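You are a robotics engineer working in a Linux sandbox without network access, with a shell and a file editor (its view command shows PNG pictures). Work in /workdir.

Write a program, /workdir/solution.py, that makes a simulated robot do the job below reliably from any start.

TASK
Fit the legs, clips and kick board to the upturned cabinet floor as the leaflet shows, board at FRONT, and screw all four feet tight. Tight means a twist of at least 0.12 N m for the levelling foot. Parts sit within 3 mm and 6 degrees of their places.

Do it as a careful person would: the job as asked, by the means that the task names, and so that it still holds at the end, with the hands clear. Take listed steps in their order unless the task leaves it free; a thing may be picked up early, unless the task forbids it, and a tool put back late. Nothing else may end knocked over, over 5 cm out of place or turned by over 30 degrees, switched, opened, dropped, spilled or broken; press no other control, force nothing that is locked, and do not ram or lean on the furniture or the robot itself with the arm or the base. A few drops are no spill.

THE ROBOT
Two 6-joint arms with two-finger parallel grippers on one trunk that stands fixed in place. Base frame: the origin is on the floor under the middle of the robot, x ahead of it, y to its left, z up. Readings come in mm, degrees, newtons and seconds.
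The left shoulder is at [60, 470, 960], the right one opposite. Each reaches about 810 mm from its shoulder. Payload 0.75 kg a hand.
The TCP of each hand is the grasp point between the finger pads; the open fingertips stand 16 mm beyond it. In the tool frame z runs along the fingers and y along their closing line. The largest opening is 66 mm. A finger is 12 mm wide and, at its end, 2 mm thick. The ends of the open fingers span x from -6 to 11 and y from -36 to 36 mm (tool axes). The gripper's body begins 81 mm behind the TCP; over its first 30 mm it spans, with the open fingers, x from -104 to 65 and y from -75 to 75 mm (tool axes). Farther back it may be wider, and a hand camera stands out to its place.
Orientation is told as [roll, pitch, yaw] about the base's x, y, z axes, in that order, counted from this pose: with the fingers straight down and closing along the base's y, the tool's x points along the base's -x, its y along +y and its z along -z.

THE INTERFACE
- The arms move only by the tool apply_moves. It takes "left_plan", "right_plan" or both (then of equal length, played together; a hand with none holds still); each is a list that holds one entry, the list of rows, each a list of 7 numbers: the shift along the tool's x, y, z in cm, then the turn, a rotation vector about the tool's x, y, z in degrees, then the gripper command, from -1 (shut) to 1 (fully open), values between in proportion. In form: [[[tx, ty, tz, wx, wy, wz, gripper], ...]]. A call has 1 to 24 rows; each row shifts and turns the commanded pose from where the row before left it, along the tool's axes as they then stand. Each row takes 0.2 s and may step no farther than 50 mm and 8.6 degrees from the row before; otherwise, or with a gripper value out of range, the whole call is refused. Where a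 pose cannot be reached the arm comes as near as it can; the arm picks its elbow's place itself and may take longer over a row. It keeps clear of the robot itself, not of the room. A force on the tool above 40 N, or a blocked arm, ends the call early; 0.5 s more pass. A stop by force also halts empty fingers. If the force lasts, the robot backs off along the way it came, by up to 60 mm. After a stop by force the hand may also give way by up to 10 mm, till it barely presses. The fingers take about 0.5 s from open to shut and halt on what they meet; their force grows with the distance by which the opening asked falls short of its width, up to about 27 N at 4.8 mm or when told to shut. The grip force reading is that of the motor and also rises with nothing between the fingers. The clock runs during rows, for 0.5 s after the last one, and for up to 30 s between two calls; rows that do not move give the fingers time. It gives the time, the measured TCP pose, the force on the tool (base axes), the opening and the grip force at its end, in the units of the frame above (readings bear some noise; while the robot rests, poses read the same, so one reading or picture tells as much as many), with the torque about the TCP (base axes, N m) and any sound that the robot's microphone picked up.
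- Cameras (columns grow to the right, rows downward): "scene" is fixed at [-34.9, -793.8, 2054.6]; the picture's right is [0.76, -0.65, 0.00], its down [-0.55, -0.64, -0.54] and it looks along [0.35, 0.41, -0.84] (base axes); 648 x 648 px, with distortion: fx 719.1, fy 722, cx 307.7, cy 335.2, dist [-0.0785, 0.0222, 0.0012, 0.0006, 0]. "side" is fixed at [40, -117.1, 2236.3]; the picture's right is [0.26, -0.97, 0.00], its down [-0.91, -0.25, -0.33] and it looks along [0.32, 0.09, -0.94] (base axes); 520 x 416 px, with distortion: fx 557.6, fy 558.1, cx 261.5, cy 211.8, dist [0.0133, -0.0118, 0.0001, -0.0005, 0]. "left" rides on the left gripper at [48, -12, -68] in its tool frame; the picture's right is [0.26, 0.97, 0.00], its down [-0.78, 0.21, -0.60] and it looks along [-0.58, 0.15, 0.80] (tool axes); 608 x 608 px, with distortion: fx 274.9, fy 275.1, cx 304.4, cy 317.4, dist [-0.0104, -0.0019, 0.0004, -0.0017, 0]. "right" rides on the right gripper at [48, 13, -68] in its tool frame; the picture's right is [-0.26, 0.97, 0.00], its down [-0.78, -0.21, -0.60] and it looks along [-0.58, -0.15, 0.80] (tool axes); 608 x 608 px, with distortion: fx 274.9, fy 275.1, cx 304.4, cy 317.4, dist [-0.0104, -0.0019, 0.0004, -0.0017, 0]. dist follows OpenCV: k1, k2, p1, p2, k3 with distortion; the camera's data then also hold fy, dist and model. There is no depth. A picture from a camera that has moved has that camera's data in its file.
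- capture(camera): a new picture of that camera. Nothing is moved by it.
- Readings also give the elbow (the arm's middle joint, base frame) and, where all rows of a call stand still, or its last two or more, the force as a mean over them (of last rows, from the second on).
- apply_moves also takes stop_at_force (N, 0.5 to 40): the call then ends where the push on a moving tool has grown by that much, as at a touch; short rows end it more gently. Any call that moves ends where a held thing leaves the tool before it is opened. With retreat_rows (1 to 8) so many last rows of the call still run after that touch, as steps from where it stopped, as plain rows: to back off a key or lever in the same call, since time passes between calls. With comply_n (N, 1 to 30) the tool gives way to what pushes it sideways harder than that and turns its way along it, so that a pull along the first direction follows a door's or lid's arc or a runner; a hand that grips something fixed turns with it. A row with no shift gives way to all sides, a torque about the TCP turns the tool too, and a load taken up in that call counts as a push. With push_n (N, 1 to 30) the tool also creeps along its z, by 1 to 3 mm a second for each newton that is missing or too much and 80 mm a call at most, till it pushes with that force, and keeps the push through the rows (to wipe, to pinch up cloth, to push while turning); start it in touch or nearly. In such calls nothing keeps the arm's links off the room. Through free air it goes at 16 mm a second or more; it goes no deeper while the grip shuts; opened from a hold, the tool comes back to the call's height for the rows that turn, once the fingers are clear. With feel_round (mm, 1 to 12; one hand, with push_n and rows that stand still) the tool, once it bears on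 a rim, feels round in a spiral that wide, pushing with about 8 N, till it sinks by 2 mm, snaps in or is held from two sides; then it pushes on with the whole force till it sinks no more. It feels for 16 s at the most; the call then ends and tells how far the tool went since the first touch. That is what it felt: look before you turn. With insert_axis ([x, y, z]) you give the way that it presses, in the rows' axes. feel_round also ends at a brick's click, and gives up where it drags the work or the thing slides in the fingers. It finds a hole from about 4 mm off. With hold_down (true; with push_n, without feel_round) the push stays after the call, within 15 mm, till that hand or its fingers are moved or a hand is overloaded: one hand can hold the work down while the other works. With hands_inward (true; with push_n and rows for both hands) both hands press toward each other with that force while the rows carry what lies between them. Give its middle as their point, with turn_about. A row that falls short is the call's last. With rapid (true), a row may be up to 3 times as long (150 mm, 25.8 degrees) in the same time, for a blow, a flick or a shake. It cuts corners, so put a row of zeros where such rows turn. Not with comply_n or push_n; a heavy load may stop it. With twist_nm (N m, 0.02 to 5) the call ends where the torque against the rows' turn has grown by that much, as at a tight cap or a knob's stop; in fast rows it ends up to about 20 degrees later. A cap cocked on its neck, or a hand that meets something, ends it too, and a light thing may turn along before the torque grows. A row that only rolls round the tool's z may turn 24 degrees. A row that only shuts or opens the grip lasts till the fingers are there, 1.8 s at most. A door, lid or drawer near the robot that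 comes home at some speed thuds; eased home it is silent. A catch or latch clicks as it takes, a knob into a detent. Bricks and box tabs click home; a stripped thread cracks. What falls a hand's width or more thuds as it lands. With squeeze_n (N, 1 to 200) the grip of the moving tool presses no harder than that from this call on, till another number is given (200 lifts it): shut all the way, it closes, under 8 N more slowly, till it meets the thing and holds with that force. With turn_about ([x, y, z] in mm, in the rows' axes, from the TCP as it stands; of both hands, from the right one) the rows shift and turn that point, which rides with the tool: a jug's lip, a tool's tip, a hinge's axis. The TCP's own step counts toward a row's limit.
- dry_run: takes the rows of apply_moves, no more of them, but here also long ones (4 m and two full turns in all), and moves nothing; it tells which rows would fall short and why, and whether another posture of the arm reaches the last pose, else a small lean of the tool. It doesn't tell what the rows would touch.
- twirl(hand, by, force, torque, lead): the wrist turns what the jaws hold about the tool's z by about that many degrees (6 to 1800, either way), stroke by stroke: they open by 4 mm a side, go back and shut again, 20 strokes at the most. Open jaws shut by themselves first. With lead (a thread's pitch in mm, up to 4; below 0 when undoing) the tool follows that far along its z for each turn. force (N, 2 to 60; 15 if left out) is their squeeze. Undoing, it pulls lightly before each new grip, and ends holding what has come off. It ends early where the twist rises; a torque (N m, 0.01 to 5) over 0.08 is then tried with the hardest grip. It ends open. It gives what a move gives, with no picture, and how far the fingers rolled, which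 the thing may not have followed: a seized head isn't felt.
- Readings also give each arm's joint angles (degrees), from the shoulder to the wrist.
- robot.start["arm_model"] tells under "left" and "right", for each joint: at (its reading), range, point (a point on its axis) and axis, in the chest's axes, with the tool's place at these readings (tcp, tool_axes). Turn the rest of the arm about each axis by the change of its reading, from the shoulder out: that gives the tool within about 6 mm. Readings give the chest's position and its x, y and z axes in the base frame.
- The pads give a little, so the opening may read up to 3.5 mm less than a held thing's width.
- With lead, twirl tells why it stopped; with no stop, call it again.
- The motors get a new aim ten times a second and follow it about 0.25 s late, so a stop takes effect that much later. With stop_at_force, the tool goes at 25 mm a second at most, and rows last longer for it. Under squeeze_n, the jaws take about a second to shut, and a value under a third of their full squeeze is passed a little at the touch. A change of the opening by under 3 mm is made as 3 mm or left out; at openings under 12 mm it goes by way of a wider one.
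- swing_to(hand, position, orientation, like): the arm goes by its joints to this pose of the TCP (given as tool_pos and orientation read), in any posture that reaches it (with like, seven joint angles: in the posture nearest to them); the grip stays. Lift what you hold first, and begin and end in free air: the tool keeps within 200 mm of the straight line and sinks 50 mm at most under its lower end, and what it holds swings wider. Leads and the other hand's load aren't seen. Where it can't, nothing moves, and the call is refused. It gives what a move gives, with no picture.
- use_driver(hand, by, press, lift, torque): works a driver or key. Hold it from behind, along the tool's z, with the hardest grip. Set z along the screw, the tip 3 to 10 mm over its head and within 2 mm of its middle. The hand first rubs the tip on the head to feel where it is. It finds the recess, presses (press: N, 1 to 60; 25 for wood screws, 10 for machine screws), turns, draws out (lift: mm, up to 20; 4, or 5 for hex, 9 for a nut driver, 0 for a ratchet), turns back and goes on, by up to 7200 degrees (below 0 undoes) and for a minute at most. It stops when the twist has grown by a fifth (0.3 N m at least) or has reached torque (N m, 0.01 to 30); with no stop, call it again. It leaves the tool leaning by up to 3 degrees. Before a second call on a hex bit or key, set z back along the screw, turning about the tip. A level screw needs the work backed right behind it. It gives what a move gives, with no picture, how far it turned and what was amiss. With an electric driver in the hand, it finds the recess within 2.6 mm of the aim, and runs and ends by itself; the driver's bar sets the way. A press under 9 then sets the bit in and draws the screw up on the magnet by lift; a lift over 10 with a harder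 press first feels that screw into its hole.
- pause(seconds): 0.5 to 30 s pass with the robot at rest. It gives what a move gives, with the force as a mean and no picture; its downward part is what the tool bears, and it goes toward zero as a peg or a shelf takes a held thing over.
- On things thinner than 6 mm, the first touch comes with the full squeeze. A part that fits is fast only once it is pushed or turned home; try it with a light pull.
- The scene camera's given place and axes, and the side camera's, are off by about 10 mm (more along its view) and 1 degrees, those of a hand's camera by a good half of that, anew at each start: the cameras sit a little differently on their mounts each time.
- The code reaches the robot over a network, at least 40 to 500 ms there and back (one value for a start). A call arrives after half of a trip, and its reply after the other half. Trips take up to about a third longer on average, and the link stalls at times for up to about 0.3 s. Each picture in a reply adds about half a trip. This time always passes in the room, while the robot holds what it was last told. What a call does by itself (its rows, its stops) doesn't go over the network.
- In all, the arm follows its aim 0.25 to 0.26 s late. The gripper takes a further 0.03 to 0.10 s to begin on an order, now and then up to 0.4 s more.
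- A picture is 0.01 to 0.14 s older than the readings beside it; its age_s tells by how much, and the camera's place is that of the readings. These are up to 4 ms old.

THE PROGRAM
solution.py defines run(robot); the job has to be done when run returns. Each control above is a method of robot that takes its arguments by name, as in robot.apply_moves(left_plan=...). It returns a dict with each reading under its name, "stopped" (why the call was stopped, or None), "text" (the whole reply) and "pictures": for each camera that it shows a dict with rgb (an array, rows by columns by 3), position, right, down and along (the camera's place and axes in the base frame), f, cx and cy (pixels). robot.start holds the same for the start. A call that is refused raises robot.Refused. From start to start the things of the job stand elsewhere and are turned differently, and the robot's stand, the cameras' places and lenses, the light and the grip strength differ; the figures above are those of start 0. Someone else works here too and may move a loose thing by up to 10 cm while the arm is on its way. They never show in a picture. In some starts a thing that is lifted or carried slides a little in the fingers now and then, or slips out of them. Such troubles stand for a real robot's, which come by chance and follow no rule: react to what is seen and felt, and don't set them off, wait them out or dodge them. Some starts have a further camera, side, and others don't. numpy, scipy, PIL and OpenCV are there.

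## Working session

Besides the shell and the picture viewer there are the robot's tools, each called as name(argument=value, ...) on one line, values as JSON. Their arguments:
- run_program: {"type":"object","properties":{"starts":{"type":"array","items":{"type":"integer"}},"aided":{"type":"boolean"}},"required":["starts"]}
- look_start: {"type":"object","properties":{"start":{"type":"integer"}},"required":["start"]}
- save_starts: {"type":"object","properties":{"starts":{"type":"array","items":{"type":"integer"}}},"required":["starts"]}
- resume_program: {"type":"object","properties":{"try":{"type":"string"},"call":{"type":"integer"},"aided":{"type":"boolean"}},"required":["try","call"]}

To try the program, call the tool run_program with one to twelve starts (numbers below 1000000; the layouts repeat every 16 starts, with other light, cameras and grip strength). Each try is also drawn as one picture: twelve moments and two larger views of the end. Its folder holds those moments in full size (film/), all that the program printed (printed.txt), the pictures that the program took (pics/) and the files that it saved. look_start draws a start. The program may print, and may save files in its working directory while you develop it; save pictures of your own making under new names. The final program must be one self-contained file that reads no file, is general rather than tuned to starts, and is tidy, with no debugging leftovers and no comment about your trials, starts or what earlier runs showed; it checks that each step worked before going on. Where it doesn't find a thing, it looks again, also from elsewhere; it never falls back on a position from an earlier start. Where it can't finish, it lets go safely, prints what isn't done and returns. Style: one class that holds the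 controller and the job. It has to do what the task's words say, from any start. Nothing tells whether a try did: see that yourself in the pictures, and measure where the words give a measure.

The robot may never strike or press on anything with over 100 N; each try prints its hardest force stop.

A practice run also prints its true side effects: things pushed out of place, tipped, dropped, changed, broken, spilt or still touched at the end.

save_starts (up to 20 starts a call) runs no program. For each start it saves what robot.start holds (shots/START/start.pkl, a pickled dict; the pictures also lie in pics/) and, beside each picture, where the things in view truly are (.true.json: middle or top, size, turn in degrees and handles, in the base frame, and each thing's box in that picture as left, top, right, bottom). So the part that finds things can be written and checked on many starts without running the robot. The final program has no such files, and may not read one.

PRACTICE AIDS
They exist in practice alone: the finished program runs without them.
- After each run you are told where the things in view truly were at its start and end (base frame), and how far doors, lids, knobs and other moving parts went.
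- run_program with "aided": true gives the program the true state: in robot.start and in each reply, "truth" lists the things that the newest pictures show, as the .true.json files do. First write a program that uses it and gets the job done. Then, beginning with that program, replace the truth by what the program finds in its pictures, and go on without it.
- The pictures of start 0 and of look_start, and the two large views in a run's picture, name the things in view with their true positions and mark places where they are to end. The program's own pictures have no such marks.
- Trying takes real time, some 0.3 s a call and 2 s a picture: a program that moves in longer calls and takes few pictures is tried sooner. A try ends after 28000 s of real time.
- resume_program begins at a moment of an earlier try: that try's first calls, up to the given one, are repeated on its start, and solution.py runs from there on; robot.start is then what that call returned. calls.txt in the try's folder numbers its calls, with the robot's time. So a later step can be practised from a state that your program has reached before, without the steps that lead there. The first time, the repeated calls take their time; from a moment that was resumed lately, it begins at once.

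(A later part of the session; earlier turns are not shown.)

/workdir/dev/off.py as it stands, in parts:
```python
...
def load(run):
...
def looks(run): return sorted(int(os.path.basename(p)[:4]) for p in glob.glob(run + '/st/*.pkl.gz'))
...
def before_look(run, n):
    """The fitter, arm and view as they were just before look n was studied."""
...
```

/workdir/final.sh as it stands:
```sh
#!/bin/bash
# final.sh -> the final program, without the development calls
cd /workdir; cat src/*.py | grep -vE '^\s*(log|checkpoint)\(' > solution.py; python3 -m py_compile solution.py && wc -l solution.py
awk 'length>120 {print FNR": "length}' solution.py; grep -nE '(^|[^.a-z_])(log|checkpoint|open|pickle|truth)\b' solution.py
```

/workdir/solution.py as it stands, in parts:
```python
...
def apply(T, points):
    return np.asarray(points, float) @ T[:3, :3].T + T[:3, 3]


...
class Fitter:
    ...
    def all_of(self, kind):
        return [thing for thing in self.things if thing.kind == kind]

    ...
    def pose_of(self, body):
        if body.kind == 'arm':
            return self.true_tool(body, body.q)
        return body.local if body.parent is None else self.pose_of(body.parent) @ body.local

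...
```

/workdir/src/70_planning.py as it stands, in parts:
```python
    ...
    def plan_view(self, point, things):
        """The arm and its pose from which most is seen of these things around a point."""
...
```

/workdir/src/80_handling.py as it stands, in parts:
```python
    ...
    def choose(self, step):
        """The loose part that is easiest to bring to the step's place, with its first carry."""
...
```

```bash
cd /workdir && cat src/70_planning*; grep -n "self.room(" src/*
```

```text
    # ------------------------------------------------------------ planning

    def obstacles(self, without=None):
        return ([(thing.kind, self.pose_of(thing)) for thing in self.things if thing is not without]
                + [('table', pose((0, 0, TABLE_Z)))]
                + [('leaflet', self.pose_of(panel) @ LEAFLET) for panel in self.all_of('panel')])

    def room(self, arm, tools, opening, obstacles, load=()):
        """The gaps that the hand and the points of its load leave to each obstacle at each pose."""
        points = np.vstack([hand_points(opening), np.reshape(load, (-1, 3))])
        cloud = (points @ tools[:, :3, :3].transpose(0, 2, 1) + tools[:, None, :3, 3]).reshape(-1, 3)
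        return np.array([gaps(kind, T, cloud).reshape(len(tools), -1).min(1) for kind, T in obstacles])

    def strain(self, arm, tools, tilt):
        """A cost for each tool pose: of nearing the joints' limits, of a twisted wrist, of another tilt."""
        e, fingers = arm.errors, tools[:, :3, 2]
        q = inverse(arm.shoulder + e[:3], tools @ inv(twist(e[12:18]))) - e[3:9] - (0, e[9], e[10], 0, 0, 0)
        spare = np.minimum(q - JOINT_LOW, JOINT_HIGH - q) / JOINT_EASE
        outward = unit((tools[:, :3, 3] - HAND * fingers - arm.shoulder) * (1, 1, 0))
        twisted = np.degrees(np.arccos((np.cross(tools[:, :3, 1], (0, 0, 1)) * outward).sum(1).clip(-1, 1)))
        tilted = np.degrees(np.arccos(-fingers[:, 2].clip(-1, 1)))
        cost = (5 * np.exp(-spare.clip(-1)).sum(1) + (twisted / 50) ** 2 + ((tilted - tilt) / 20) ** 2
                + (tools[:, 2, 1] / 0.15) ** 2)
        return np.where((spare.min(1) > -0.5) & (twisted < 150), cost, np.inf)

    def grips_of(self, thing):
        return (FALLEN if thing.kind in FALLEN and not stands(self.pose_of(thing)) else PARTS)[thing.kind].grips

    def grip_costs(self, arm, thing, T, rough=False):
        """The cost of each grip on the thing at pose T; a rough one leaves the surroundings out."""
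        part, own = PARTS[thing.kind], self.grips_of(thing)
        tools = T @ own.poses
        cost = np.full(tools.shape[:2], np.inf)
        usable = (tools[..., 2, 2] < -0.4) & (np.abs(tools[..., 2, 1]) < 0.52)
        cost[usable] = self.strain(arm, tools[usable], part.tilt)
        usable = cost < 20
        if usable.any() and not rough:
            room = self.room(arm, tools[usable], part.opening, self.obstacles(thing))
            around = self.room(arm, tools[usable], part.opening, [(thing.kind, T)])[0]
            cost[usable] += np.where((room.min(0) > 3) & (around > 3), crowding(room), np.inf)
        return np.where(usable, cost + own.cost, np.inf)

    def family_costs(self, thing, T, rough=False):
        """For both arms, the least cost among grips that differ only by a turn that doesn't matter."""
        costs = np.array([self.grip_costs(arm, thing, T, rough) for arm in self.arms])
        if not stands(T):
            costs[:] = costs.min(1, keepdims=True)
        return costs.reshape(2, 360 // PARTS[thing.kind].period, -1).min(1)

    def table(self):
        """The outline of the table as far as it was seen bare."""
        bare = cv2.morphologyEx(self.bare, cv2.MORPH_OPEN, np.ones((7, 7), np.uint8))
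        count, labels = cv2.connectedComponents(cv2.dilate(bare, np.ones((9, 9), np.uint8)))
        widest = np.argmax(np.bincount(labels[bare > 0], minlength=count))
        corners = [apply(self.pose_of(panel), HULLS['panel'])[:, :2] for panel in self.all_of('panel')]
        points = np.vstack([GRID[(labels == widest) & (bare > 0)], MIDDLE, *corners])
        return cv2.convexHull(points.astype(np.float32))

    def spots(self, thing):
        """Poses on the panel and on the table at which the thing would stand firmly, or lie if it isn't upright."""
        panel, table, here = self.pose_of(self.panel), self.table(), self.pose_of(thing)
        base = dict(board=block([0], (-50, 50), [0]), clip=block((0, -20), [0], [0])).get(thing.kind, np.zeros((1, 3)))
        stances = [(np.eye(4), PARTS[thing.kind].yaws, 20, base)]
        if thing.kind in FALLEN and not stands(here):
            stances += [(stance, range(0, 360, 360 if on_end(stance) else 30), 40, block((-30, 30), [0], [0]))
                        for stance in FALLEN[thing.kind].poses]
        elif PARTS[thing.kind].period == 360:
            stances.append((np.eye(4), [yaw_of(inv(panel) @ here)], 20, base))
        for stance, yaws, pace, base in stances:
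            for spot in (upright(p, yaw) for p in block(range(-205, 120, pace), range(-340, 341, pace), [0])
                         for yaw in yaws):
                if (np.abs(apply(spot, base)) <= (118 if thing.kind == 'board' else 108, 125, 0)).all():
                    yield panel @ raised(spot, PANEL_TOP) @ stance
                elif all(cv2.pointPolygonTest(table, p[:2].tolist(), True) > 30 for p in apply(panel @ spot, base)):
                    yield panel @ spot @ stance

    def is_free(self, thing, T, reserved=()):
        hull = apply(T, HULLS[thing.kind])
        hull[:, 2] = hull[:, 2].clip(hull[:, 2].min() + 8)
        return all(gaps(kind, other, hull).min() > 6 for kind, other in self.obstacles(thing) + list(reserved))

    def plan_route(self, thing, goal, tried=()):
        """The first carry on the thing's best way to the goal, which may lead over spots between;
        holds that were tried at the goal before are less welcome."""
        places, own = [self.pose_of(thing), goal], self.grips_of(thing)
        costs = np.array([self.family_costs(thing, T) for T in places])
        costs[1] += np.resize([8.0 * blind + 2 * tried.count(k) for k, blind in enumerate(own.blind)], costs.shape[2])
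        if costs[0].min() < np.inf and costs.sum(0).min() >= DETOUR + 2 * costs.min((1, 2)).sum():
            places += self.spots(thing)
            costs = np.array(list(costs) + [self.family_costs(thing, T, True) + 1.5 for T in places[2:]])
        costs, checked = costs.reshape(len(places), -1), {0, 1}
        while True:
            cost, choice, route = cheapest_route(costs)
            if cost == np.inf:
                return Record(cost=cost)
            if checked.issuperset(route):
                break
            k = next(k for k in route if k not in checked)
            costs[k] = self.family_costs(thing, places[k]).ravel() if self.is_free(thing, places[k]) else np.inf
            checked.add(k)
        side, family = divmod(choice, costs.shape[1] // 2)
        families = costs.shape[1] // 2 if stands(places[0]) else len(own.cost)
        alike = self.grip_costs(self.arms[side], thing, places[0]).reshape(-1, families)[:, family % families]
        grip = own.poses.reshape(-1, families, 4, 4)[np.argmin(alike), family % families]
        return Record(cost=cost, arm=self.arms[side], grip=grip, hold=family % len(own.cost),
                      spot=places[route[0]] if route else None)

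    def hold_costs(self, arm, places):
        """The cost of bringing the thing in the hand to each of these poses."""
        part, tools = PARTS[arm.held.kind], np.array(places) @ inv(arm.held.local)
        cost = self.strain(arm, tools, np.degrees(np.arccos(-tools[:, 2, 2].clip(-1, 1))))
        usable = cost < 30
        if usable.any():
            room = self.room(arm, tools[usable], part.opening, self.obstacles(arm.held))
            cost[usable] += np.where(room.min(0) > 1, crowding(room), np.inf)
        return np.where(cost < 30, cost, np.inf)

    def best_like(self, arm, place):
        """Of the poses on the panel that are as good as this one, the best for the thing in the hand,
        and its cost; on its side, the thing is to lie between level fingers."""
        closing = np.degrees(np.arctan2(*arm.held.local[1, :2]))
        turns = range(0, 360, PARTS[arm.held.kind].period) if on_end(place) else (closing, closing + 180)
        alike = np.array([place @ upright((0, 0, 0), turn) for turn in turns])
        cost = self.hold_costs(arm, self.pose_of(self.panel) @ alike)
        return alike[np.argmin(cost)], cost.min()

    def plan_view(self, point, things):
        """The arm and its pose from which most is seen of these things around a point."""
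        best, view = Record(cost=np.inf), read_picture(self.robot.start['pictures']['left'])
        hide_fingers(view, self.arms[0].mount, FULL_OPENING)
        for arm in self.arms:
            bearing = np.degrees(np.arctan2(*(point - arm.shoulder)[1::-1]))
            tools = np.array([hand_pose(point, bearing + turn, tilt) @ pose((-12, 0, -distance))
                              for turn in (-60, -30, 0, 30, 60) for tilt in (0, 15, 30, 45) for distance in (75, 115)])
            room = self.room(arm, tools, FULL_OPENING, self.obstacles())
            costs = np.where(room.min(0) > 12, self.strain(arm, tools, 20), np.inf) + arm.parked
            for cost, tool in zip(costs[costs < 6], tools[costs < 6]):
                back = inv(tool @ arm.mount)
                scene = [(thing.kind, back @ self.pose_of(thing)) for thing in things + self.things]
                cost += sum(400 / (10 + len(contour(view, scene, i).points)) for i in range(len(things)))
                if cost < best.cost:
                    best = Record(cost=cost, arm=arm, tool=tool)
        return best

    def plan_strokes(self, foot):
        """The arm, its grip on the foot and the widest good range of headings for turning it."""
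        axis = upright(apply(self.pose_of(self.panel), (*foot.local[:2, 3], FOOT_END)))
        best = Record(cost=np.inf)
        for arm in self.arms:
            costs = self.grip_costs(arm, foot, axis)
            for span in range(2, 15):
                windows = np.array([np.roll(costs, k, 0) for k in range(span + 1)])
                total = (windows.max(0) + windows.mean(0)) / 2 + 45 / span
                first, variant = np.unravel_index(np.argmin(total), total.shape)
                if total[first, variant] < best.cost:
                    best = Record(cost=total[first, variant], arm=arm, first=10 * first, span=10 * span,
                                  grip=PARTS['foot'].grips.poses[0, variant])
        return best

    def travel(self, arm, goal, opening=None):
        """Goes up, across at the lowest height that clears everything, and down to the goal."""
        start, obstacles = self.pose_of(arm), self.obstacles(arm.held)
        load = apply(arm.held.local, HULLS[arm.held.kind]) if arm.held else ()
        for height in np.arange(min(start[2, 3], goal[2, 3]), TABLE_Z + 330, 15).tolist() + [TABLE_Z + 330]:
            up, over = (raised(T, max(0, height - T[2, 3])) for T in (start, goal))
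            corner = self.joints_for(arm, up)
            across = self.arc(arm, corner, self.joints_for(arm, over))
            tools = np.array([self.true_tool(arm, q) for q in [corner] + across])
            if self.room(arm, tools, FULL_OPENING, obstacles, load).min() > 22:
                break
        rise = self.line(arm, start, up) + [corner] if up[2, 3] > start[2, 3] else []
        sink = [across[-1]] + self.line(arm, over, goal) if over[2, 3] > goal[2, 3] else []
        arm.trim = np.zeros(6)
        self.follow(arm, rise + across + sink, opening)

src/70_planning.py:38:            room = self.room(arm, tools[usable], part.opening, self.obstacles(thing))
src/70_planning.py:39:            around = self.room(arm, tools[usable], part.opening, [(thing.kind, T)])[0]
src/70_planning.py:114:            room = self.room(arm, tools[usable], part.opening, self.obstacles(arm.held))
src/70_planning.py:135:            room = self.room(arm, tools, FULL_OPENING, self.obstacles())
src/70_planning.py:169:            if self.room(arm, tools, FULL_OPENING, obstacles, load).min() > 22:
src/80_handling.py:74:        room = self.room(arm, tool[None], part.opening, self.obstacles(thing)).min()
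```

```bash
cd /workdir && sed -i 's/self\.room(arm, /self.room(/; s/def room(self, arm, /def room(self, /' src/70_planning.py src/80_handling.py && grep -n "room(" src/* dev/*.py | head -20 && ./final.sh && diff solution.py solution_038.py | grep -c '^<'; cp solution.py solution_038.py; rm -rf src_bak_038; cp -r src src_bak_038; md5sum solution.py
cat > /tmp/t.py <<'EOF'
exec(open('/workdir/dev/off.py').read())
run='runs/037_start1040'; n=looks(run)[8]
f,arm,view=before_look(run,n); f.robot=Record(start=pickle.load(open('/workdir/shots/0/start.pkl','rb')))
t,p=f.choose(f.steps[0]); print(t.kind,p.cost)
print(f.plan_view(apply(f.pose_of(f.panel),(-90,105,56)),f.all_of('clip')[:1]).cost)
EOF
python3 /tmp/t.py
```

```text
src/70_planning.py:8:    def room(self, tools, opening, obstacles, load=()):
src/70_planning.py:38:            room = self.room(tools[usable], part.opening, self.obstacles(thing))
src/70_planning.py:39:            around = self.room(tools[usable], part.opening, [(thing.kind, T)])[0]
src/70_planning.py:114:            room = self.room(tools[usable], part.opening, self.obstacles(arm.held))
src/70_planning.py:135:            room = self.room(tools, FULL_OPENING, self.obstacles())
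src/70_planning.py:169:            if self.room(tools, FULL_OPENING, obstacles, load).min() > 22:
src/80_handling.py:74:        room = self.room(tool[None], part.opening, self.obstacles(thing)).min()
dev/s1.py:15:        print(n,step.name,p.arm.side,'tilt %.0f'%np.degrees(np.arccos(-p.grip[2,2])),'z %.1f'%p.grip[2,3],'first',p.first,'span',p.span,'cost %.1f'%p.cost,'room',f.room(p.arm,tools,66,B)[0].round(0))
2134 solution.py
358:    """Points that far outside the three-cornered window in the pad of each open finger."""
649:    """The hand camera's true pose on the tool, from the open fingers in its views.
1119:        """Moves along joint positions and rests at the last; the fingers open first. If the hand
7
1b9d0d5a0bfd13a58fa55b2604b751c9  solution.py
leg 11.07244958165622
5.811021361294558
```

run_program(starts=[2000,2001,2002,2003,2004,2005,2006,2007,2008,2009,2010,2011])

```text
start 2000: the program ran to its end; ended at 1642 s after 723 calls; force stops 0; side effects: none; picture: runs/038_start2000/film.png
truly, at the start (base frame, mm): cabinet floor panel middle [559.0, -23.0, 769.0], turned -92.0 degrees; cabinet leg middle [375.0, -182.0, 793.0], turned -89.0 degrees; cabinet leg middle [414.0, -253.0, 793.0], turned -71.0 degrees; cabinet leg middle [507.0, -218.0, 793.0], turned -86.0 degrees; cabinet leg middle [500.0, -291.0, 793.0], turned -103.0 degrees; kick board clip middle [498.0, 341.0, 757.0], turned -118.0 degrees; kick board clip middle [616.0, 315.0, 757.0], turned -62.0 degrees; oak kick board middle [499.0, 194.0, 804.0], turned 165.0 degrees; levelling foot middle [588.0, -225.0, 768.0], turned -110.0 degrees; levelling foot middle [593.0, -304.0, 768.0], turned -95.0 degrees; levelling foot middle [694.0, -227.0, 768.0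], turned -84.0 degrees; levelling foot middle [702.0, -318.0, 768.0], turned -82.0 degrees; board rest middle [500.0, 201.0, 763.0], turned 165.0 degrees; bearing ring middle [430.0, 425.0, 754.0], turned -90.0 degrees
truly, at the end (base frame, mm): cabinet floor panel middle [558.0, -24.0, 769.0], turned -92.0 degrees; cabinet leg middle [650.0, 78.0, 815.0], turned -2.0 degrees; cabinet leg middle [642.0, -132.0, 815.0], turned -93.0 degrees; cabinet leg middle [497.0, -127.0, 815.0], turned -92.0 degrees; cabinet leg middle [504.0, 83.0, 815.0], turned -92.0 degrees; kick board clip middle [485.0, -127.0, 799.0], turned -91.0 degrees; kick board clip middle [492.0, 84.0, 799.0], turned -90.0 degrees; oak kick board middle [454.0, -20.0, 814.0], turned -92.0 degrees; levelling foot middle [504.0, 83.0, 850.0], turned -109.0 degrees; levelling foot middle [650.0, 78.0, 850.0], turned -122.0 degrees; levelling foot middle [497.0, -127.0, 850.0], turned -86.0 degrees; levelling foot middle [642.0, -132.0, 850.0], turned -74.0 degrees; bearing ring middle [430.0, 425.0, 754.0], turned -90.0 degrees; bearing ring middle [430.0, 510.0, 754.0], turned -90.0 degrees; faucet cartridge middle [518.0, 510.0, 782.0], turned -90.0 degrees; cartridge nut middle [520.0, 425.0, 759.0], turned -90.0 degrees
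All parts are in place and all feet are tight.

start 2001: the program ran to its end; ended at 702 s after 279 calls; force stops 0; side effects: none; picture: runs/038_start2001/film.png
truly, at the start (base frame, mm): cabinet floor panel middle [577.0, 83.0, 769.0], turned -91.0 degrees; cabinet leg middle [384.0, -78.0, 793.0], turned -64.0 degrees; cabinet leg middle [376.0, -183.0, 793.0], turned -107.0 degrees; cabinet leg middle [491.0, -125.0, 793.0], turned -78.0 degrees; cabinet leg middle [478.0, -217.0, 793.0], turned -98.0 degrees; kick board clip middle [427.0, 428.0, 757.0], turned -63.0 degrees; kick board clip middle [619.0, 372.0, 757.0], turned -78.0 degrees; oak kick board middle [520.0, 282.0, 804.0], turned -179.0 degrees; levelling foot middle [590.0, -122.0, 768.0], turned -86.0 degrees; levelling foot middle [575.0, -215.0, 768.0], turned -91.0 degrees; levelling foot middle [674.0, -110.0, 768.0], turned -85.0 degrees; levelling foot middle [685.0, -197.0, 768.0], turned -91.0 degrees; board rest middle [520.0, 289.0, 763.0], turned -179.0 degrees
truly, at the end (base frame, mm): cabinet floor panel middle [578.0, 83.0, 769.0], turned -91.0 degrees; cabinet leg middle [667.0, 186.0, 815.0], turned -1.0 degrees; cabinet leg middle [664.0, -24.0, 815.0], turned -91.0 degrees; cabinet leg middle [521.0, 188.0, 815.0], turned -1.0 degrees; cabinet leg middle [518.0, -22.0, 815.0], turned -91.0 degrees; kick board clip middle [509.0, 187.0, 799.0], turned -86.0 degrees; kick board clip middle [507.0, -21.0, 799.0], turned -93.0 degrees; oak kick board middle [429.0, 86.0, 778.0], turned -90.0 degrees; levelling foot middle [590.0, -122.0, 768.0], turned -86.0 degrees; levelling foot middle [575.0, -215.0, 768.0], turned -91.0 degrees; levelling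 foot middle [674.0, -110.0, 768.0], turned -85.0 degrees; levelling foot middle [685.0, -197.0, 768.0], turned -91.0 degrees; bearing ring middle [430.0, 525.0, 754.0], turned -90.0 degrees; bearing ring middle [430.0, 610.0, 754.0], turned -90.0 degrees; cartridge nut middle [520.0, 525.0, 759.0], turned -90.0 degrees; faucet cartridge middle [518.0, 610.0, 782.0], turned -90.0 degrees
Setback with the front board: the front board does not sit right.
Setback with the front board: a board is not where it was.
Setback with the front board: a board is not where it was.
Setback with the front board: no board can be brought to its place.
Setback with the front board: no board can be brought to its place.
Setback with the front board: no board can be brought to its place.
Setback with the front board: no board can be brought to its place.
Setback with the front board: no board can be brought to its place.
Setback with the front board: no board can be brought to its place.
Gave up: too many setbacks with the front board.
Not done: front board, rear left foot, rear right foot, front left foot, front right foot.

start 2002: the program ran to its end; ended at 1852 s after 828 calls; force stops 0; side effects: none; picture: runs/038_start2002/film.png
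truly, at the start (base frame, mm): cabinet floor panel middle [537.0, -7.0, 769.0], turned -95.0 degrees; cabinet leg middle [406.0, -221.0, 793.0], turned -78.0 degrees; cabinet leg middle [425.0, -313.0, 793.0], turned -106.0 degrees; cabinet leg middle [488.0, -209.0, 793.0], turned -80.0 degrees; cabinet leg middle [497.0, -289.0, 793.0], turned -104.0 degrees; kick board clip middle [484.0, 350.0, 757.0], turned -115.0 degrees; kick board clip middle [585.0, 308.0, 757.0], turned -94.0 degrees; oak kick board middle [526.0, 220.0, 804.0], turned 180.0 degrees; levelling foot middle [566.0, -221.0, 768.0], turned -87.0 degrees; levelling foot middle [587.0, -298.0, 768.0], turned -98.0 degrees; levelling foot middle [642.0, -215.0, 768.0], turned -65.0 degrees; levelling foot middle [671.0, -296.0, 768.0], turned -85.0 degrees; board rest middle [526.0, 227.0, 763.0], turned 180.0 degrees
truly, at the end (base frame, mm): cabinet floor panel middle [536.0, -8.0, 769.0], turned -95.0 degrees; cabinet leg middle [632.0, 89.0, 815.0], turned -5.0 degrees; cabinet leg middle [615.0, -120.0, 815.0], turned -95.0 degrees; cabinet leg middle [469.0, -108.0, 815.0], turned -6.0 degrees; cabinet leg middle [486.0, 102.0, 815.0], turned -95.0 degrees; kick board clip middle [458.0, -107.0, 799.0], turned -95.0 degrees; kick board clip middle [475.0, 102.0, 799.0], turned -94.0 degrees; oak kick board middle [433.0, 1.0, 814.0], turned -95.0 degrees; levelling foot middle [486.0, 102.0, 850.0], turned -102.0 degrees; levelling foot middle [632.0, 89.0, 850.0], turned -101.0 degrees; levelling foot middle [469.0, -108.0, 850.0], turned -70.0 degrees; levelling foot middle [615.0, -120.0, 850.0], turned -69.0 degrees; bearing ring middle [430.0, 425.0, 754.0], turned -90.0 degrees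; bearing ring middle [430.0, 510.0, 754.0], turned -90.0 degrees; faucet cartridge middle [518.0, 510.0, 782.0], turned -90.0 degrees; cartridge nut middle [520.0, 425.0, 759.0], turned -90.0 degrees
Setback with the rear right leg: the hand is held up.
All parts are in place and all feet are tight.

start 2003: the program ran to its end; ended at 2251 s after 855 calls; force stops 0; side effects: none; picture: runs/038_start2003/film.png
truly, at the start (base frame, mm): cabinet floor panel middle [567.0, 49.0, 769.0], turned -88.0 degrees; cabinet leg middle [386.0, -143.0, 793.0], turned -56.0 degrees; cabinet leg middle [381.0, -237.0, 793.0], turned -82.0 degrees; cabinet leg middle [465.0, -161.0, 793.0], turned -108.0 degrees; cabinet leg middle [476.0, -265.0, 793.0], turned -87.0 degrees; kick board clip middle [472.0, 397.0, 757.0], turned -65.0 degrees; kick board clip middle [602.0, 375.0, 757.0], turned -91.0 degrees; oak kick board middle [494.0, 253.0, 804.0], turned -173.0 degrees; levelling foot middle [560.0, -162.0, 768.0], turned -75.0 degrees; levelling foot middle [566.0, -266.0, 768.0], turned -81.0 degrees; levelling foot middle [656.0, -176.0, 768.0], turned -92.0 degrees; levelling foot middle [700.0, -262.0, 768.0], turned -77.0 degrees; board rest middle [493.0, 260.0, 763.0], turned -173.0 degrees
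truly, at the end (base frame, mm): cabinet floor panel middle [566.0, 49.0, 769.0], turned -88.0 degrees; cabinet leg middle [651.0, 157.0, 815.0], turned 2.0 degrees; cabinet leg middle [657.0, -53.0, 815.0], turned 2.0 degrees; cabinet leg middle [505.0, 152.0, 815.0], turned 3.0 degrees; cabinet leg middle [511.0, -58.0, 815.0], turned -88.0 degrees; kick board clip middle [494.0, 152.0, 799.0], turned -87.0 degrees; kick board clip middle [500.0, -58.0, 799.0], turned -88.0 degrees; oak kick board middle [462.0, 45.0, 814.0], turned -88.0 degrees; levelling foot middle [657.0, -53.0, 850.0], turned -94.0 degrees; levelling foot middle [651.0, 157.0, 850.0], turned -59.0 degrees; levelling foot middle [505.0, 152.0, 850.0], turned -98.0 degrees; levelling foot middle [511.0, -58.0, 850.0], turned -66.0 degrees; bearing ring middle [430.0, 475.0, 754.0], turned -90.0 degrees; bearing ring middle [430.0, 560.0, 754.0], turned -90.0 degrees; cartridge nut middle [520.0, 475.0, 759.0], turned -90.0 degrees; faucet cartridge middle [518.0, 560.0, 782.0], turned -90.0 degrees
Setback with the front board: the front board does not sit right.
Setback with the front right foot: something is in the way of the hand.
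All parts are in place and all feet are tight.

start 2004: the program ran to its end; ended at 1746 s after 723 calls; force stops 0; side effects: none; picture: runs/038_start2004/film.png
truly, at the start (base frame, mm): cabinet floor panel middle [524.0, -3.0, 769.0], turned -89.0 degrees; cabinet leg middle [420.0, -215.0, 793.0], turned -92.0 degrees; cabinet leg middle [416.0, -301.0, 793.0], turned -87.0 degrees; cabinet leg middle [511.0, -216.0, 793.0], turned -95.0 degrees; cabinet leg middle [505.0, -294.0, 793.0], turned -88.0 degrees; kick board clip middle [409.0, 321.0, 757.0], turned -89.0 degrees; kick board clip middle [612.0, 326.0, 757.0], turned -95.0 degrees; oak kick board middle [529.0, 199.0, 804.0], turned 179.0 degrees; levelling foot middle [581.0, -219.0, 768.0], turned -82.0 degrees; levelling foot middle [580.0, -309.0, 768.0], turned -82.0 degrees; levelling foot middle [747.0, -203.0, 768.0], turned -81.0 degrees; levelling foot middle [690.0, -294.0, 768.0], turned -113.0 degrees; board rest middle [530.0, 205.0, 763.0], turned 179.0 degrees; bearing ring middle [430.0, 425.0, 754.0], turned -90.0 degrees; cartridge nut middle [520.0, 425.0, 759.0], turned -90.0 degrees
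truly, at the end (base frame, mm): cabinet floor panel middle [524.0, -4.0, 769.0], turned -89.0 degrees; cabinet leg middle [610.0, 103.0, 815.0], turned 0.0 degrees; cabinet leg middle [613.0, -107.0, 815.0], turned -90.0 degrees; cabinet leg middle [467.0, -110.0, 815.0], turned -89.0 degrees; cabinet leg middle [464.0, 100.0, 815.0], turned -88.0 degrees; kick board clip middle [455.0, -110.0, 799.0], turned -88.0 degrees; kick board clip middle [452.0, 100.0, 799.0], turned -89.0 degrees; oak kick board middle [418.0, -5.0, 814.0], turned -89.0 degrees; levelling foot middle [464.0, 100.0, 850.0], turned -80.0 degrees; levelling foot middle [610.0, 103.0, 850.0], turned -101.0 degrees; levelling foot middle [467.0, -110.0, 850.0], turned -103.0 degrees; levelling foot middle [613.0, -107.0, 850.0], turned -102.0 degrees; bearing ring middle [430.0, 425.0, 754.0], turned -90.0 degrees; bearing ring middle [430.0, 510.0, 754.0], turned -90.0 degrees; faucet cartridge middle [518.0, 510.0, 782.0], turned -90.0 degrees; cartridge nut middle [520.0, 425.0, 759.0], turned -90.0 degrees
All parts are in place and all feet are tight.

start 2005: the program ran to its end; ended at 1546 s after 627 calls; force stops 0; side effects: none; picture: runs/038_start2005/film.png
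truly, at the start (base frame, mm): cabinet floor panel middle [540.0, 34.0, 769.0], turned -85.0 degrees; cabinet leg middle [384.0, -166.0, 793.0], turned -113.0 degrees; cabinet leg middle [396.0, -256.0, 793.0], turned -75.0 degrees; cabinet leg middle [467.0, -169.0, 793.0], turned -87.0 degrees; cabinet leg middle [469.0, -263.0, 793.0], turned -98.0 degrees; kick board clip middle [471.0, 380.0, 757.0], turned -117.0 degrees; kick board clip middle [613.0, 385.0, 757.0], turned -114.0 degrees; oak kick board middle [557.0, 268.0, 804.0], turned -179.0 degrees; levelling foot middle [597.0, -181.0, 768.0], turned -87.0 degrees; levelling foot middle [542.0, -254.0, 768.0], turned -88.0 degrees; levelling foot middle [674.0, -170.0, 768.0], turned -105.0 degrees; levelling foot middle [617.0, -252.0, 768.0], turned -99.0 degrees
truly, at the end (base frame, mm): cabinet floor panel middle [539.0, 33.0, 769.0], turned -85.0 degrees; cabinet leg middle [618.0, 145.0, 815.0], turned -86.0 degrees; cabinet leg middle [635.0, -65.0, 815.0], turned -86.0 degrees; cabinet leg middle [472.0, 133.0, 815.0], turned 4.0 degrees; cabinet leg middle [490.0, -76.0, 815.0], turned -85.0 degrees; kick board clip middle [460.0, 132.0, 799.0], turned -84.0 degrees; kick board clip middle [479.0, -77.0, 799.0], turned -84.0 degrees; oak kick board middle [436.0, 24.0, 814.0], turned -85.0 degrees; levelling foot middle [472.0, 133.0, 850.0], turned -82.0 degrees; levelling foot middle [618.0, 145.0, 850.0], turned -113.0 degrees; levelling foot middle [490.0, -76.0, 850.0], turned -109.0 degrees; levelling foot middle [635.0, -65.0, 850.0], turned -115.0 degrees; bearing ring middle [430.0, 475.0, 754.0], turned -90.0 degrees; bearing ring middle [430.0, 560.0, 754.0], turned -90.0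 degrees; cartridge nut middle [520.0, 475.0, 759.0], turned -90.0 degrees; faucet cartridge middle [518.0, 560.0, 782.0], turned -90.0 degrees
All parts are in place and all feet are tight.

start 2006: the program ran to its end; ended at 1613 s after 729 calls; force stops 2, the hardest at 40 N; side effects: none; picture: runs/038_start2006/film.png
truly, at the start (base frame, mm): cabinet floor panel middle [534.0, -12.0, 769.0], turned -85.0 degrees; cabinet leg middle [430.0, -206.0, 793.0], turned -95.0 degrees; cabinet leg middle [425.0, -311.0, 793.0], turned -90.0 degrees; cabinet leg middle [492.0, -224.0, 793.0], turned -89.0 degrees; cabinet leg middle [495.0, -318.0, 793.0], turned -111.0 degrees; kick board clip middle [436.0, 315.0, 757.0], turned -117.0 degrees; kick board clip middle [539.0, 318.0, 757.0], turned -56.0 degrees; oak kick board middle [495.0, 190.0, 804.0], turned -177.0 degrees; levelling foot middle [562.0, -211.0, 768.0], turned -88.0 degrees; levelling foot middle [582.0, -307.0, 768.0], turned -121.0 degrees; levelling foot middle [639.0, -219.0, 768.0], turned -87.0 degrees; levelling foot middle [696.0, -324.0, 768.0], turned -92.0 degrees; board rest middle [495.0, 197.0, 763.0], turned -177.0 degrees
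truly, at the end (base frame, mm): cabinet floor panel middle [533.0, -13.0, 769.0], turned -85.0 degrees; cabinet leg middle [611.0, 99.0, 815.0], turned 5.0 degrees; cabinet leg middle [629.0, -110.0, 815.0], turned -85.0 degrees; cabinet leg middle [484.0, -123.0, 815.0], turned -84.0 degrees; cabinet leg middle [466.0, 86.0, 815.0], turned -84.0 degrees; kick board clip middle [454.0, 85.0, 799.0], turned -84.0 degrees; kick board clip middle [472.0, -124.0, 799.0], turned -84.0 degrees; oak kick board middle [428.0, -22.0, 814.0], turned -85.0 degrees; levelling foot middle [466.0, 86.0, 850.0], turned -93.0 degrees; levelling foot middle [611.0, 99.0, 850.0], turned -144.0 degrees; levelling foot middle [484.0, -123.0, 850.0], turned -81.0 degrees; levelling foot middle [629.0, -110.0, 850.0], turned -77.0 degrees; bearing ring middle [430.0, 425.0, 754.0], turned -90.0 degrees; bearing ring middle [430.0, 510.0, 754.0], turned -90.0 degrees; faucet cartridge middle [518.0, 510.0, 782.0], turned -90.0 degrees; cartridge nut middle [520.0, 425.0, 759.0], turned -90.0 degrees
All parts are in place and all feet are tight.

start 2007: the program ran to its end; ended at 1931 s after 803 calls; force stops 0; side effects: none; picture: runs/038_start2007/film.png
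truly, at the start (base frame, mm): cabinet floor panel middle [560.0, -6.0, 769.0], turned -82.0 degrees; cabinet leg middle [412.0, -215.0, 793.0], turned -96.0 degrees; cabinet leg middle [414.0, -285.0, 793.0], turned -103.0 degrees; cabinet leg middle [491.0, -208.0, 793.0], turned -96.0 degrees; cabinet leg middle [502.0, -299.0, 793.0], turned -81.0 degrees; kick board clip middle [464.0, 299.0, 757.0], turned -75.0 degrees; kick board clip middle [559.0, 318.0, 757.0], turned -119.0 degrees; oak kick board middle [526.0, 202.0, 804.0], turned 175.0 degrees; levelling foot middle [596.0, -220.0, 768.0], turned -85.0 degrees; levelling foot middle [589.0, -306.0, 768.0], turned -92.0 degrees; levelling foot middle [693.0, -226.0, 768.0], turned -92.0 degrees; levelling foot middle [690.0, -296.0, 768.0], turned -92.0 degrees; board rest middle [527.0, 208.0, 763.0], turned 175.0 degrees; bearing ring middle [430.0, 425.0, 754.0], turned -90.0 degrees
truly, at the end (base frame, mm): cabinet floor panel middle [558.0, -7.0, 769.0], turned -82.0 degrees; cabinet leg middle [660.0, -99.0, 815.0], turned -82.0 degrees; cabinet leg middle [631.0, 109.0, 815.0], turned -83.0 degrees; cabinet leg middle [516.0, -119.0, 815.0], turned -82.0 degrees; cabinet leg middle [486.0, 89.0, 815.0], turned -82.0 degrees; kick board clip middle [474.0, 87.0, 799.0], turned -82.0 degrees; kick board clip middle [505.0, -120.0, 799.0], turned -83.0 degrees; oak kick board middle [456.0, -21.0, 814.0], turned -81.0 degrees; levelling foot middle [660.0, -99.0, 850.0], turned -109.0 degrees; levelling foot middle [631.0, 109.0, 850.0], turned -105.0 degrees; levelling foot middle [516.0, -119.0, 850.0], turned -85.0 degrees; levelling foot middle [486.0, 89.0, 850.0], turned -84.0 degrees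; bearing ring middle [430.0, 425.0, 754.0], turned -90.0 degrees; bearing ring middle [430.0, 510.0, 754.0], turned -90.0 degrees; faucet cartridge middle [518.0, 510.0, 782.0], turned -90.0 degrees; cartridge nut middle [520.0, 425.0, 759.0], turned -90.0 degrees
Setback with the front board: the front board does not sit right.
All parts are in place and all feet are tight.

start 2008: the program ran to its end; ended at 3899 s after 1350 calls; force stops 1, the hardest at 40 N; side effects: plinth foot1 on the floor; picture: runs/038_start2008/film.png
truly, at the start (base frame, mm): cabinet floor panel middle [559.0, 4.0, 769.0], turned -94.0 degrees; cabinet leg middle [429.0, -200.0, 793.0], turned -93.0 degrees; cabinet leg middle [405.0, -283.0, 793.0], turned -88.0 degrees; cabinet leg middle [500.0, -217.0, 793.0], turned -83.0 degrees; cabinet leg middle [500.0, -320.0, 793.0], turned -94.0 degrees; kick board clip middle [415.0, 302.0, 757.0], turned -76.0 degrees; kick board clip middle [572.0, 323.0, 757.0], turned -120.0 degrees; oak kick board middle [516.0, 209.0, 804.0], turned 177.0 degrees; levelling foot middle [591.0, -204.0, 768.0], turned -101.0 degrees; levelling foot middle [591.0, -297.0, 768.0], turned -97.0 degrees; levelling foot middle [665.0, -215.0, 768.0], turned -90.0 degrees; levelling foot middle [775.0, -283.0, 768.0], turned -117.0 degrees; board rest middle [516.0, 216.0, 763.0], turned 177.0 degrees; bearing ring middle [430.0, 425.0, 754.0], turned -90.0 degrees; cartridge nut middle [520.0, 425.0, 759.0], turned -90.0 degrees
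truly, at the end (base frame, mm): cabinet floor panel middle [559.0, 4.0, 769.0], turned -94.0 degrees; cabinet leg middle [494.0, -97.0, 815.0], turned -94.0 degrees; cabinet leg middle [639.0, -107.0, 815.0], turned -94.0 degrees; cabinet leg middle [509.0, 113.0, 815.0], turned -94.0 degrees; cabinet leg middle [654.0, 102.0, 815.0], turned -94.0 degrees; kick board clip middle [498.0, 114.0, 799.0], turned -93.0 degrees; kick board clip middle [482.0, -96.0, 799.0], turned -93.0 degrees; oak kick board middle [455.0, 12.0, 814.0], turned -94.0 degrees; levelling foot middle [654.0, 102.0, 850.0], turned -120.0 degrees; levelling foot middle [104.0, 301.0, 23.0], turned -44.0 degrees; levelling foot middle [639.0, -107.0, 850.0], turned -89.0 degrees; levelling foot middle [509.0, 113.0, 850.0], turned -70.0 degrees; bearing ring middle [430.0, 425.0, 754.0], turned -90.0 degrees; bearing ring middle [430.0, 510.0, 754.0], turned -90.0 degrees; faucet cartridge middle [518.0, 510.0, 782.0], turned -90.0 degrees; cartridge nut middle [520.0, 425.0, 759.0], turned -90.0 degrees
Setback with the front board: the front board does not sit right.
Setback with the rear left foot: a foot slipped out of the fingers.
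Setback with the rear left foot: a foot is not where it was.
Setback with the front left foot: a foot is not where it was.
Setback with the front right foot: no foot can be brought to its place.
Setback with the front right foot: no foot can be brought to its place.
Setback with the front right foot: no foot can be brought to its place.
Setback with the front right foot: no foot can be brought to its place.
Setback with the front right foot: no foot can be brought to its place.
Setback with the front right foot: no foot can be brought to its place.
Setback with the front right foot: no foot can be brought to its place.
Setback with the front right foot: no foot can be brought to its place.
Setback with the front right foot: no foot can be brought to its place.
Gave up: too many setbacks with the front right foot.
Not done: front right foot.

start 2009: the program ran to its end; ended at 2021 s after 815 calls; force stops 3, the hardest at 40 N; side effects: none; picture: runs/038_start2009/film.png
truly, at the start (base frame, mm): cabinet floor panel middle [564.0, -10.0, 769.0], turned -82.0 degrees; cabinet leg middle [374.0, -103.0, 793.0], turned -80.0 degrees; cabinet leg middle [370.0, -196.0, 793.0], turned -85.0 degrees; cabinet leg middle [466.0, -225.0, 793.0], turned -97.0 degrees; cabinet leg middle [450.0, -316.0, 793.0], turned -81.0 degrees; kick board clip middle [501.0, 294.0, 757.0], turned -89.0 degrees; kick board clip middle [633.0, 309.0, 757.0], turned -99.0 degrees; oak kick board middle [509.0, 213.0, 804.0], turned 178.0 degrees; levelling foot middle [553.0, -218.0, 768.0], turned -96.0 degrees; levelling foot middle [589.0, -290.0, 768.0], turned -90.0 degrees; levelling foot middle [648.0, -221.0, 768.0], turned -89.0 degrees; levelling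 foot middle [675.0, -316.0, 768.0], turned -72.0 degrees; board rest middle [509.0, 220.0, 763.0], turned 178.0 degrees; bearing ring middle [430.0, 425.0, 754.0], turned -90.0 degrees
truly, at the end (base frame, mm): cabinet floor panel middle [563.0, -10.0, 769.0], turned -82.0 degrees; cabinet leg middle [634.0, 107.0, 815.0], turned -82.0 degrees; cabinet leg middle [665.0, -101.0, 815.0], turned -82.0 degrees; cabinet leg middle [521.0, -122.0, 815.0], turned -81.0 degrees; cabinet leg middle [490.0, 85.0, 815.0], turned -82.0 degrees; kick board clip middle [478.0, 84.0, 799.0], turned -82.0 degrees; kick board clip middle [509.0, -124.0, 799.0], turned -81.0 degrees; oak kick board middle [459.0, -25.0, 814.0], turned -82.0 degrees; levelling foot middle [490.0, 85.0, 850.0], turned -109.0 degrees; levelling foot middle [665.0, -101.0, 850.0], turned -112.0 degrees; levelling foot middle [521.0, -122.0, 850.0], turned -81.0 degrees; levelling foot middle [634.0, 107.0, 850.0], turned -72.0 degrees; bearing ring middle [430.0, 425.0, 754.0], turned -90.0 degrees; bearing ring middle [430.0, 510.0, 754.0], turned -90.0 degrees; faucet cartridge middle [518.0, 510.0, 782.0], turned -90.0 degrees; cartridge nut middle [520.0, 425.0, 759.0], turned -90.0 degrees
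Setback with the front board: the front board does not sit right.
All parts are in place and all feet are tight.

start 2010: the program ran to its end; ended at 1742 s after 672 calls; force stops 0; side effects: none; picture: runs/038_start2010/film.png
truly, at the start (base frame, mm): cabinet floor panel middle [538.0, 47.0, 769.0], turned -87.0 degrees; cabinet leg middle [373.0, -175.0, 793.0], turned -85.0 degrees; cabinet leg middle [420.0, -250.0, 793.0], turned -95.0 degrees; cabinet leg middle [435.0, -176.0, 793.0], turned -89.0 degrees; cabinet leg middle [513.0, -153.0, 793.0], turned -84.0 degrees; kick board clip middle [388.0, 358.0, 757.0], turned -82.0 degrees; kick board clip middle [514.0, 345.0, 757.0], turned -77.0 degrees; oak kick board middle [497.0, 251.0, 804.0], turned -179.0 degrees; levelling foot middle [580.0, -149.0, 768.0], turned -86.0 degrees; levelling foot middle [584.0, -264.0, 768.0], turned -102.0 degrees; levelling foot middle [710.0, -157.0, 768.0], turned -83.0 degrees; levelling foot middle [663.0, -235.0, 768.0], turned -96.0 degrees; board rest middle [497.0, 258.0, 763.0], turned -179.0 degrees
truly, at the end (base frame, mm): cabinet floor panel middle [537.0, 47.0, 769.0], turned -87.0 degrees; cabinet leg middle [619.0, 157.0, 815.0], turned 3.0 degrees; cabinet leg middle [631.0, -53.0, 815.0], turned -87.0 degrees; cabinet leg middle [473.0, 148.0, 815.0], turned 4.0 degrees; cabinet leg middle [485.0, -61.0, 815.0], turned -88.0 degrees; kick board clip middle [461.0, 147.0, 799.0], turned -86.0 degrees; kick board clip middle [474.0, -62.0, 799.0], turned -87.0 degrees; oak kick board middle [432.0, 41.0, 814.0], turned -87.0 degrees; levelling foot middle [473.0, 148.0, 850.0], turned -101.0 degrees; levelling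 foot middle [619.0, 157.0, 850.0], turned -120.0 degrees; levelling foot middle [485.0, -61.0, 850.0], turned -86.0 degrees; levelling foot middle [631.0, -53.0, 850.0], turned -101.0 degrees; bearing ring middle [430.0, 475.0, 754.0], turned -90.0 degrees; bearing ring middle [430.0, 560.0, 754.0], turned -90.0 degrees; cartridge nut middle [520.0, 475.0, 759.0], turned -90.0 degrees; faucet cartridge middle [518.0, 560.0, 782.0], turned -90.0 degrees
Setback with the front right foot: a foot is not where it was.
All parts are in place and all feet are tight.

start 2011: the program ran to its end; ended at 1692 s after 721 calls; force stops 0; side effects: none; picture: runs/038_start2011/film.png
truly, at the start (base frame, mm): cabinet floor panel middle [520.0, -9.0, 769.0], turned -87.0 degrees; cabinet leg middle [407.0, -224.0, 793.0], turned -86.0 degrees; cabinet leg middle [417.0, -328.0, 793.0], turned -92.0 degrees; cabinet leg middle [479.0, -208.0, 793.0], turned -94.0 degrees; cabinet leg middle [508.0, -304.0, 793.0], turned -107.0 degrees; kick board clip middle [419.0, 286.0, 757.0], turned -97.0 degrees; kick board clip middle [560.0, 321.0, 757.0], turned -59.0 degrees; oak kick board middle [565.0, 208.0, 804.0], turned -174.0 degrees; levelling foot middle [574.0, -209.0, 768.0], turned -88.0 degrees; levelling foot middle [578.0, -320.0, 768.0], turned -89.0 degrees; levelling foot middle [695.0, -209.0, 768.0], turned -83.0 degrees; levelling foot middle [722.0, -295.0, 768.0], turned -61.0 degrees; board rest middle [565.0, 214.0, 763.0], turned -174.0 degrees; bearing ring middle [430.0, 425.0, 754.0], turned -90.0 degrees; cartridge nut middle [520.0, 425.0, 759.0], turned -90.0 degrees
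truly, at the end (base frame, mm): cabinet floor panel middle [518.0, -10.0, 769.0], turned -87.0 degrees; cabinet leg middle [600.0, 100.0, 815.0], turned 3.0 degrees; cabinet leg middle [454.0, 92.0, 815.0], turned -88.0 degrees; cabinet leg middle [612.0, -109.0, 815.0], turned -87.0 degrees; cabinet leg middle [466.0, -118.0, 815.0], turned -88.0 degrees; kick board clip middle [442.0, 91.0, 799.0], turned -88.0 degrees; kick board clip middle [454.0, -118.0, 799.0], turned -88.0 degrees; oak kick board middle [413.0, -15.0, 814.0], turned -87.0 degrees; levelling foot middle [612.0, -109.0, 850.0], turned -87.0 degrees; levelling foot middle [600.0, 100.0, 850.0], turned -97.0 degrees; levelling foot middle [466.0, -118.0, 850.0], turned -103.0 degrees; levelling foot middle [454.0, 92.0, 850.0], turned -30.0 degrees; bearing ring middle [430.0, 425.0, 754.0], turned -90.0 degrees; bearing ring middle [430.0, 510.0, 754.0], turned -90.0 degrees; faucet cartridge middle [518.0, 510.0, 782.0], turned -90.0 degrees; cartridge nut middle [520.0, 425.0, 759.0], turned -90.0 degrees
Setback with the front right clip: a clip is not where it was.
All parts are in place and all feet are tight.
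```

View /workdir/runs/038_start2001/film.png

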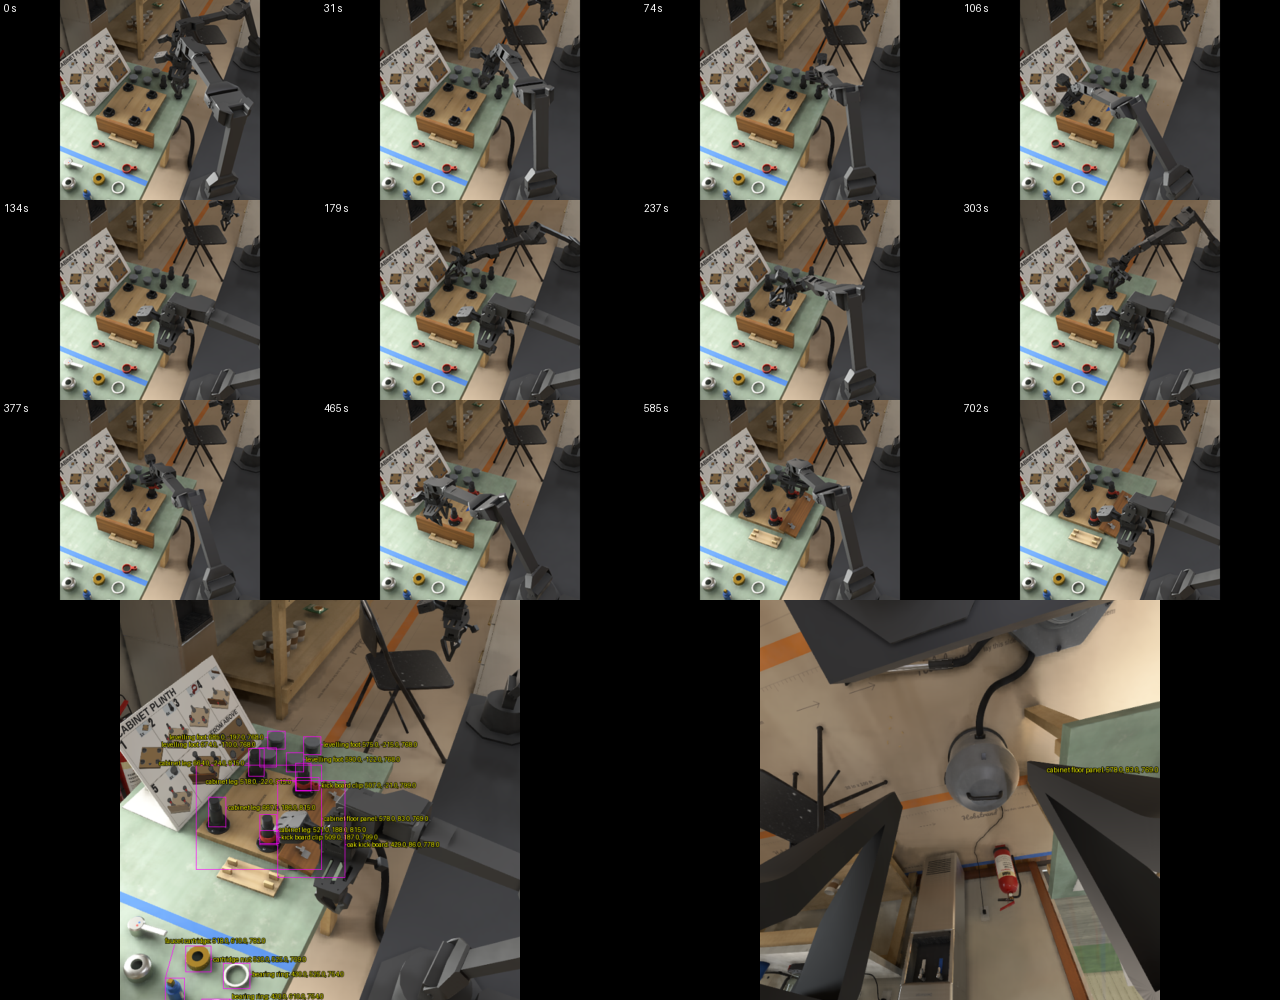

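```bash
cd /workdir; ls runs/038_start2001 runs/038_start2001/film; ls runs/038_start2001/pics | wc -l; sed -n 195,282p runs/038_start2001/calls.txt | cut -c1-160
```

```text
runs/038_start2001:
calls.txt
film
film.png
pics
printed.txt
solution.py

runs/038_start2001/film:
00_0s.png
01_31s.png
02_74s.png
03_106s.png
04_134s.png
05_179s.png
06_237s.png
07_303s.png
08_377s.png
09_465s.png
10_585s.png
11_702s.png
158
195 454.6 s apply_moves
196 455.9 s apply_moves
197 457.6 s apply_moves
198 459.7 s apply_moves
199 460.2 s capture
200 464.8 s apply_moves
201 465.2 s capture
202 468.5 s apply_moves
203 470.5 s apply_moves
204 470.9 s capture
205 473.7 s apply_moves
206 475.4 s apply_moves
207 477.3 s apply_moves
208 477.6 s capture
209 484.1 s apply_moves
210 484.5 s capture
211 486.9 s apply_moves
212 487.3 s capture
213 489.6 s apply_moves
214 490.1 s capture
215 492.9 s apply_moves
216 495.2 s apply_moves
217 496.8 s apply_moves
218 497.3 s capture
219 500.0 s apply_moves
220 502.1 s apply_moves
221 504.4 s apply_moves
222 506.5 s apply_moves
223 509.1 s apply_moves
224 510.7 s apply_moves
225 512.5 s apply_moves
226 514.5 s apply_moves
227 519.6 s apply_moves
228 524.4 s apply_moves
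229 524.8 s capture
230 546.1 s apply_moves
231 550.9 s apply_moves
232 551.3 s capture
233 566.2 s apply_moves
234 567.8 s apply_moves
235 570.0 s apply_moves
236 570.4 s capture
237 585.1 s apply_moves
238 586.7 s apply_moves
239 591.4 s apply_moves
240 591.8 s capture
241 599.4 s apply_moves
242 599.8 s capture
243 605.7 s apply_moves
244 606.2 s capture
245 611.6 s apply_moves
246 612.0 s capture
247 616.8 s apply_moves
248 617.2 s capture
249 622.7 s apply_moves
250 623.2 s capture
251 628.9 s apply_moves
252 629.3 s capture
253 636.6 s apply_moves
254 637.1 s capture
255 644.7 s apply_moves
256 645.1 s capture
257 651.1 s apply_moves
258 652.7 s apply_moves
259 657.5 s apply_moves
260 658.0 s capture
261 664.7 s apply_moves
262 665.1 s capture
263 671.0 s apply_moves
264 671.5 s capture
265 676.0 s apply_moves
266 676.4 s capture
267 681.1 s apply_moves
268 682.6 s apply_moves
269 684.1 s apply_moves
270 685.6 s apply_moves
271 687.2 s apply_moves
272 688.8 s apply_moves
273 690.4 s apply_moves
274 691.9 s apply_moves
275 693.5 s apply_moves
276 695.0 s apply_moves
277 696.6 s apply_moves
278 698.1 s apply_moves
279 701.5 s apply_moves
```

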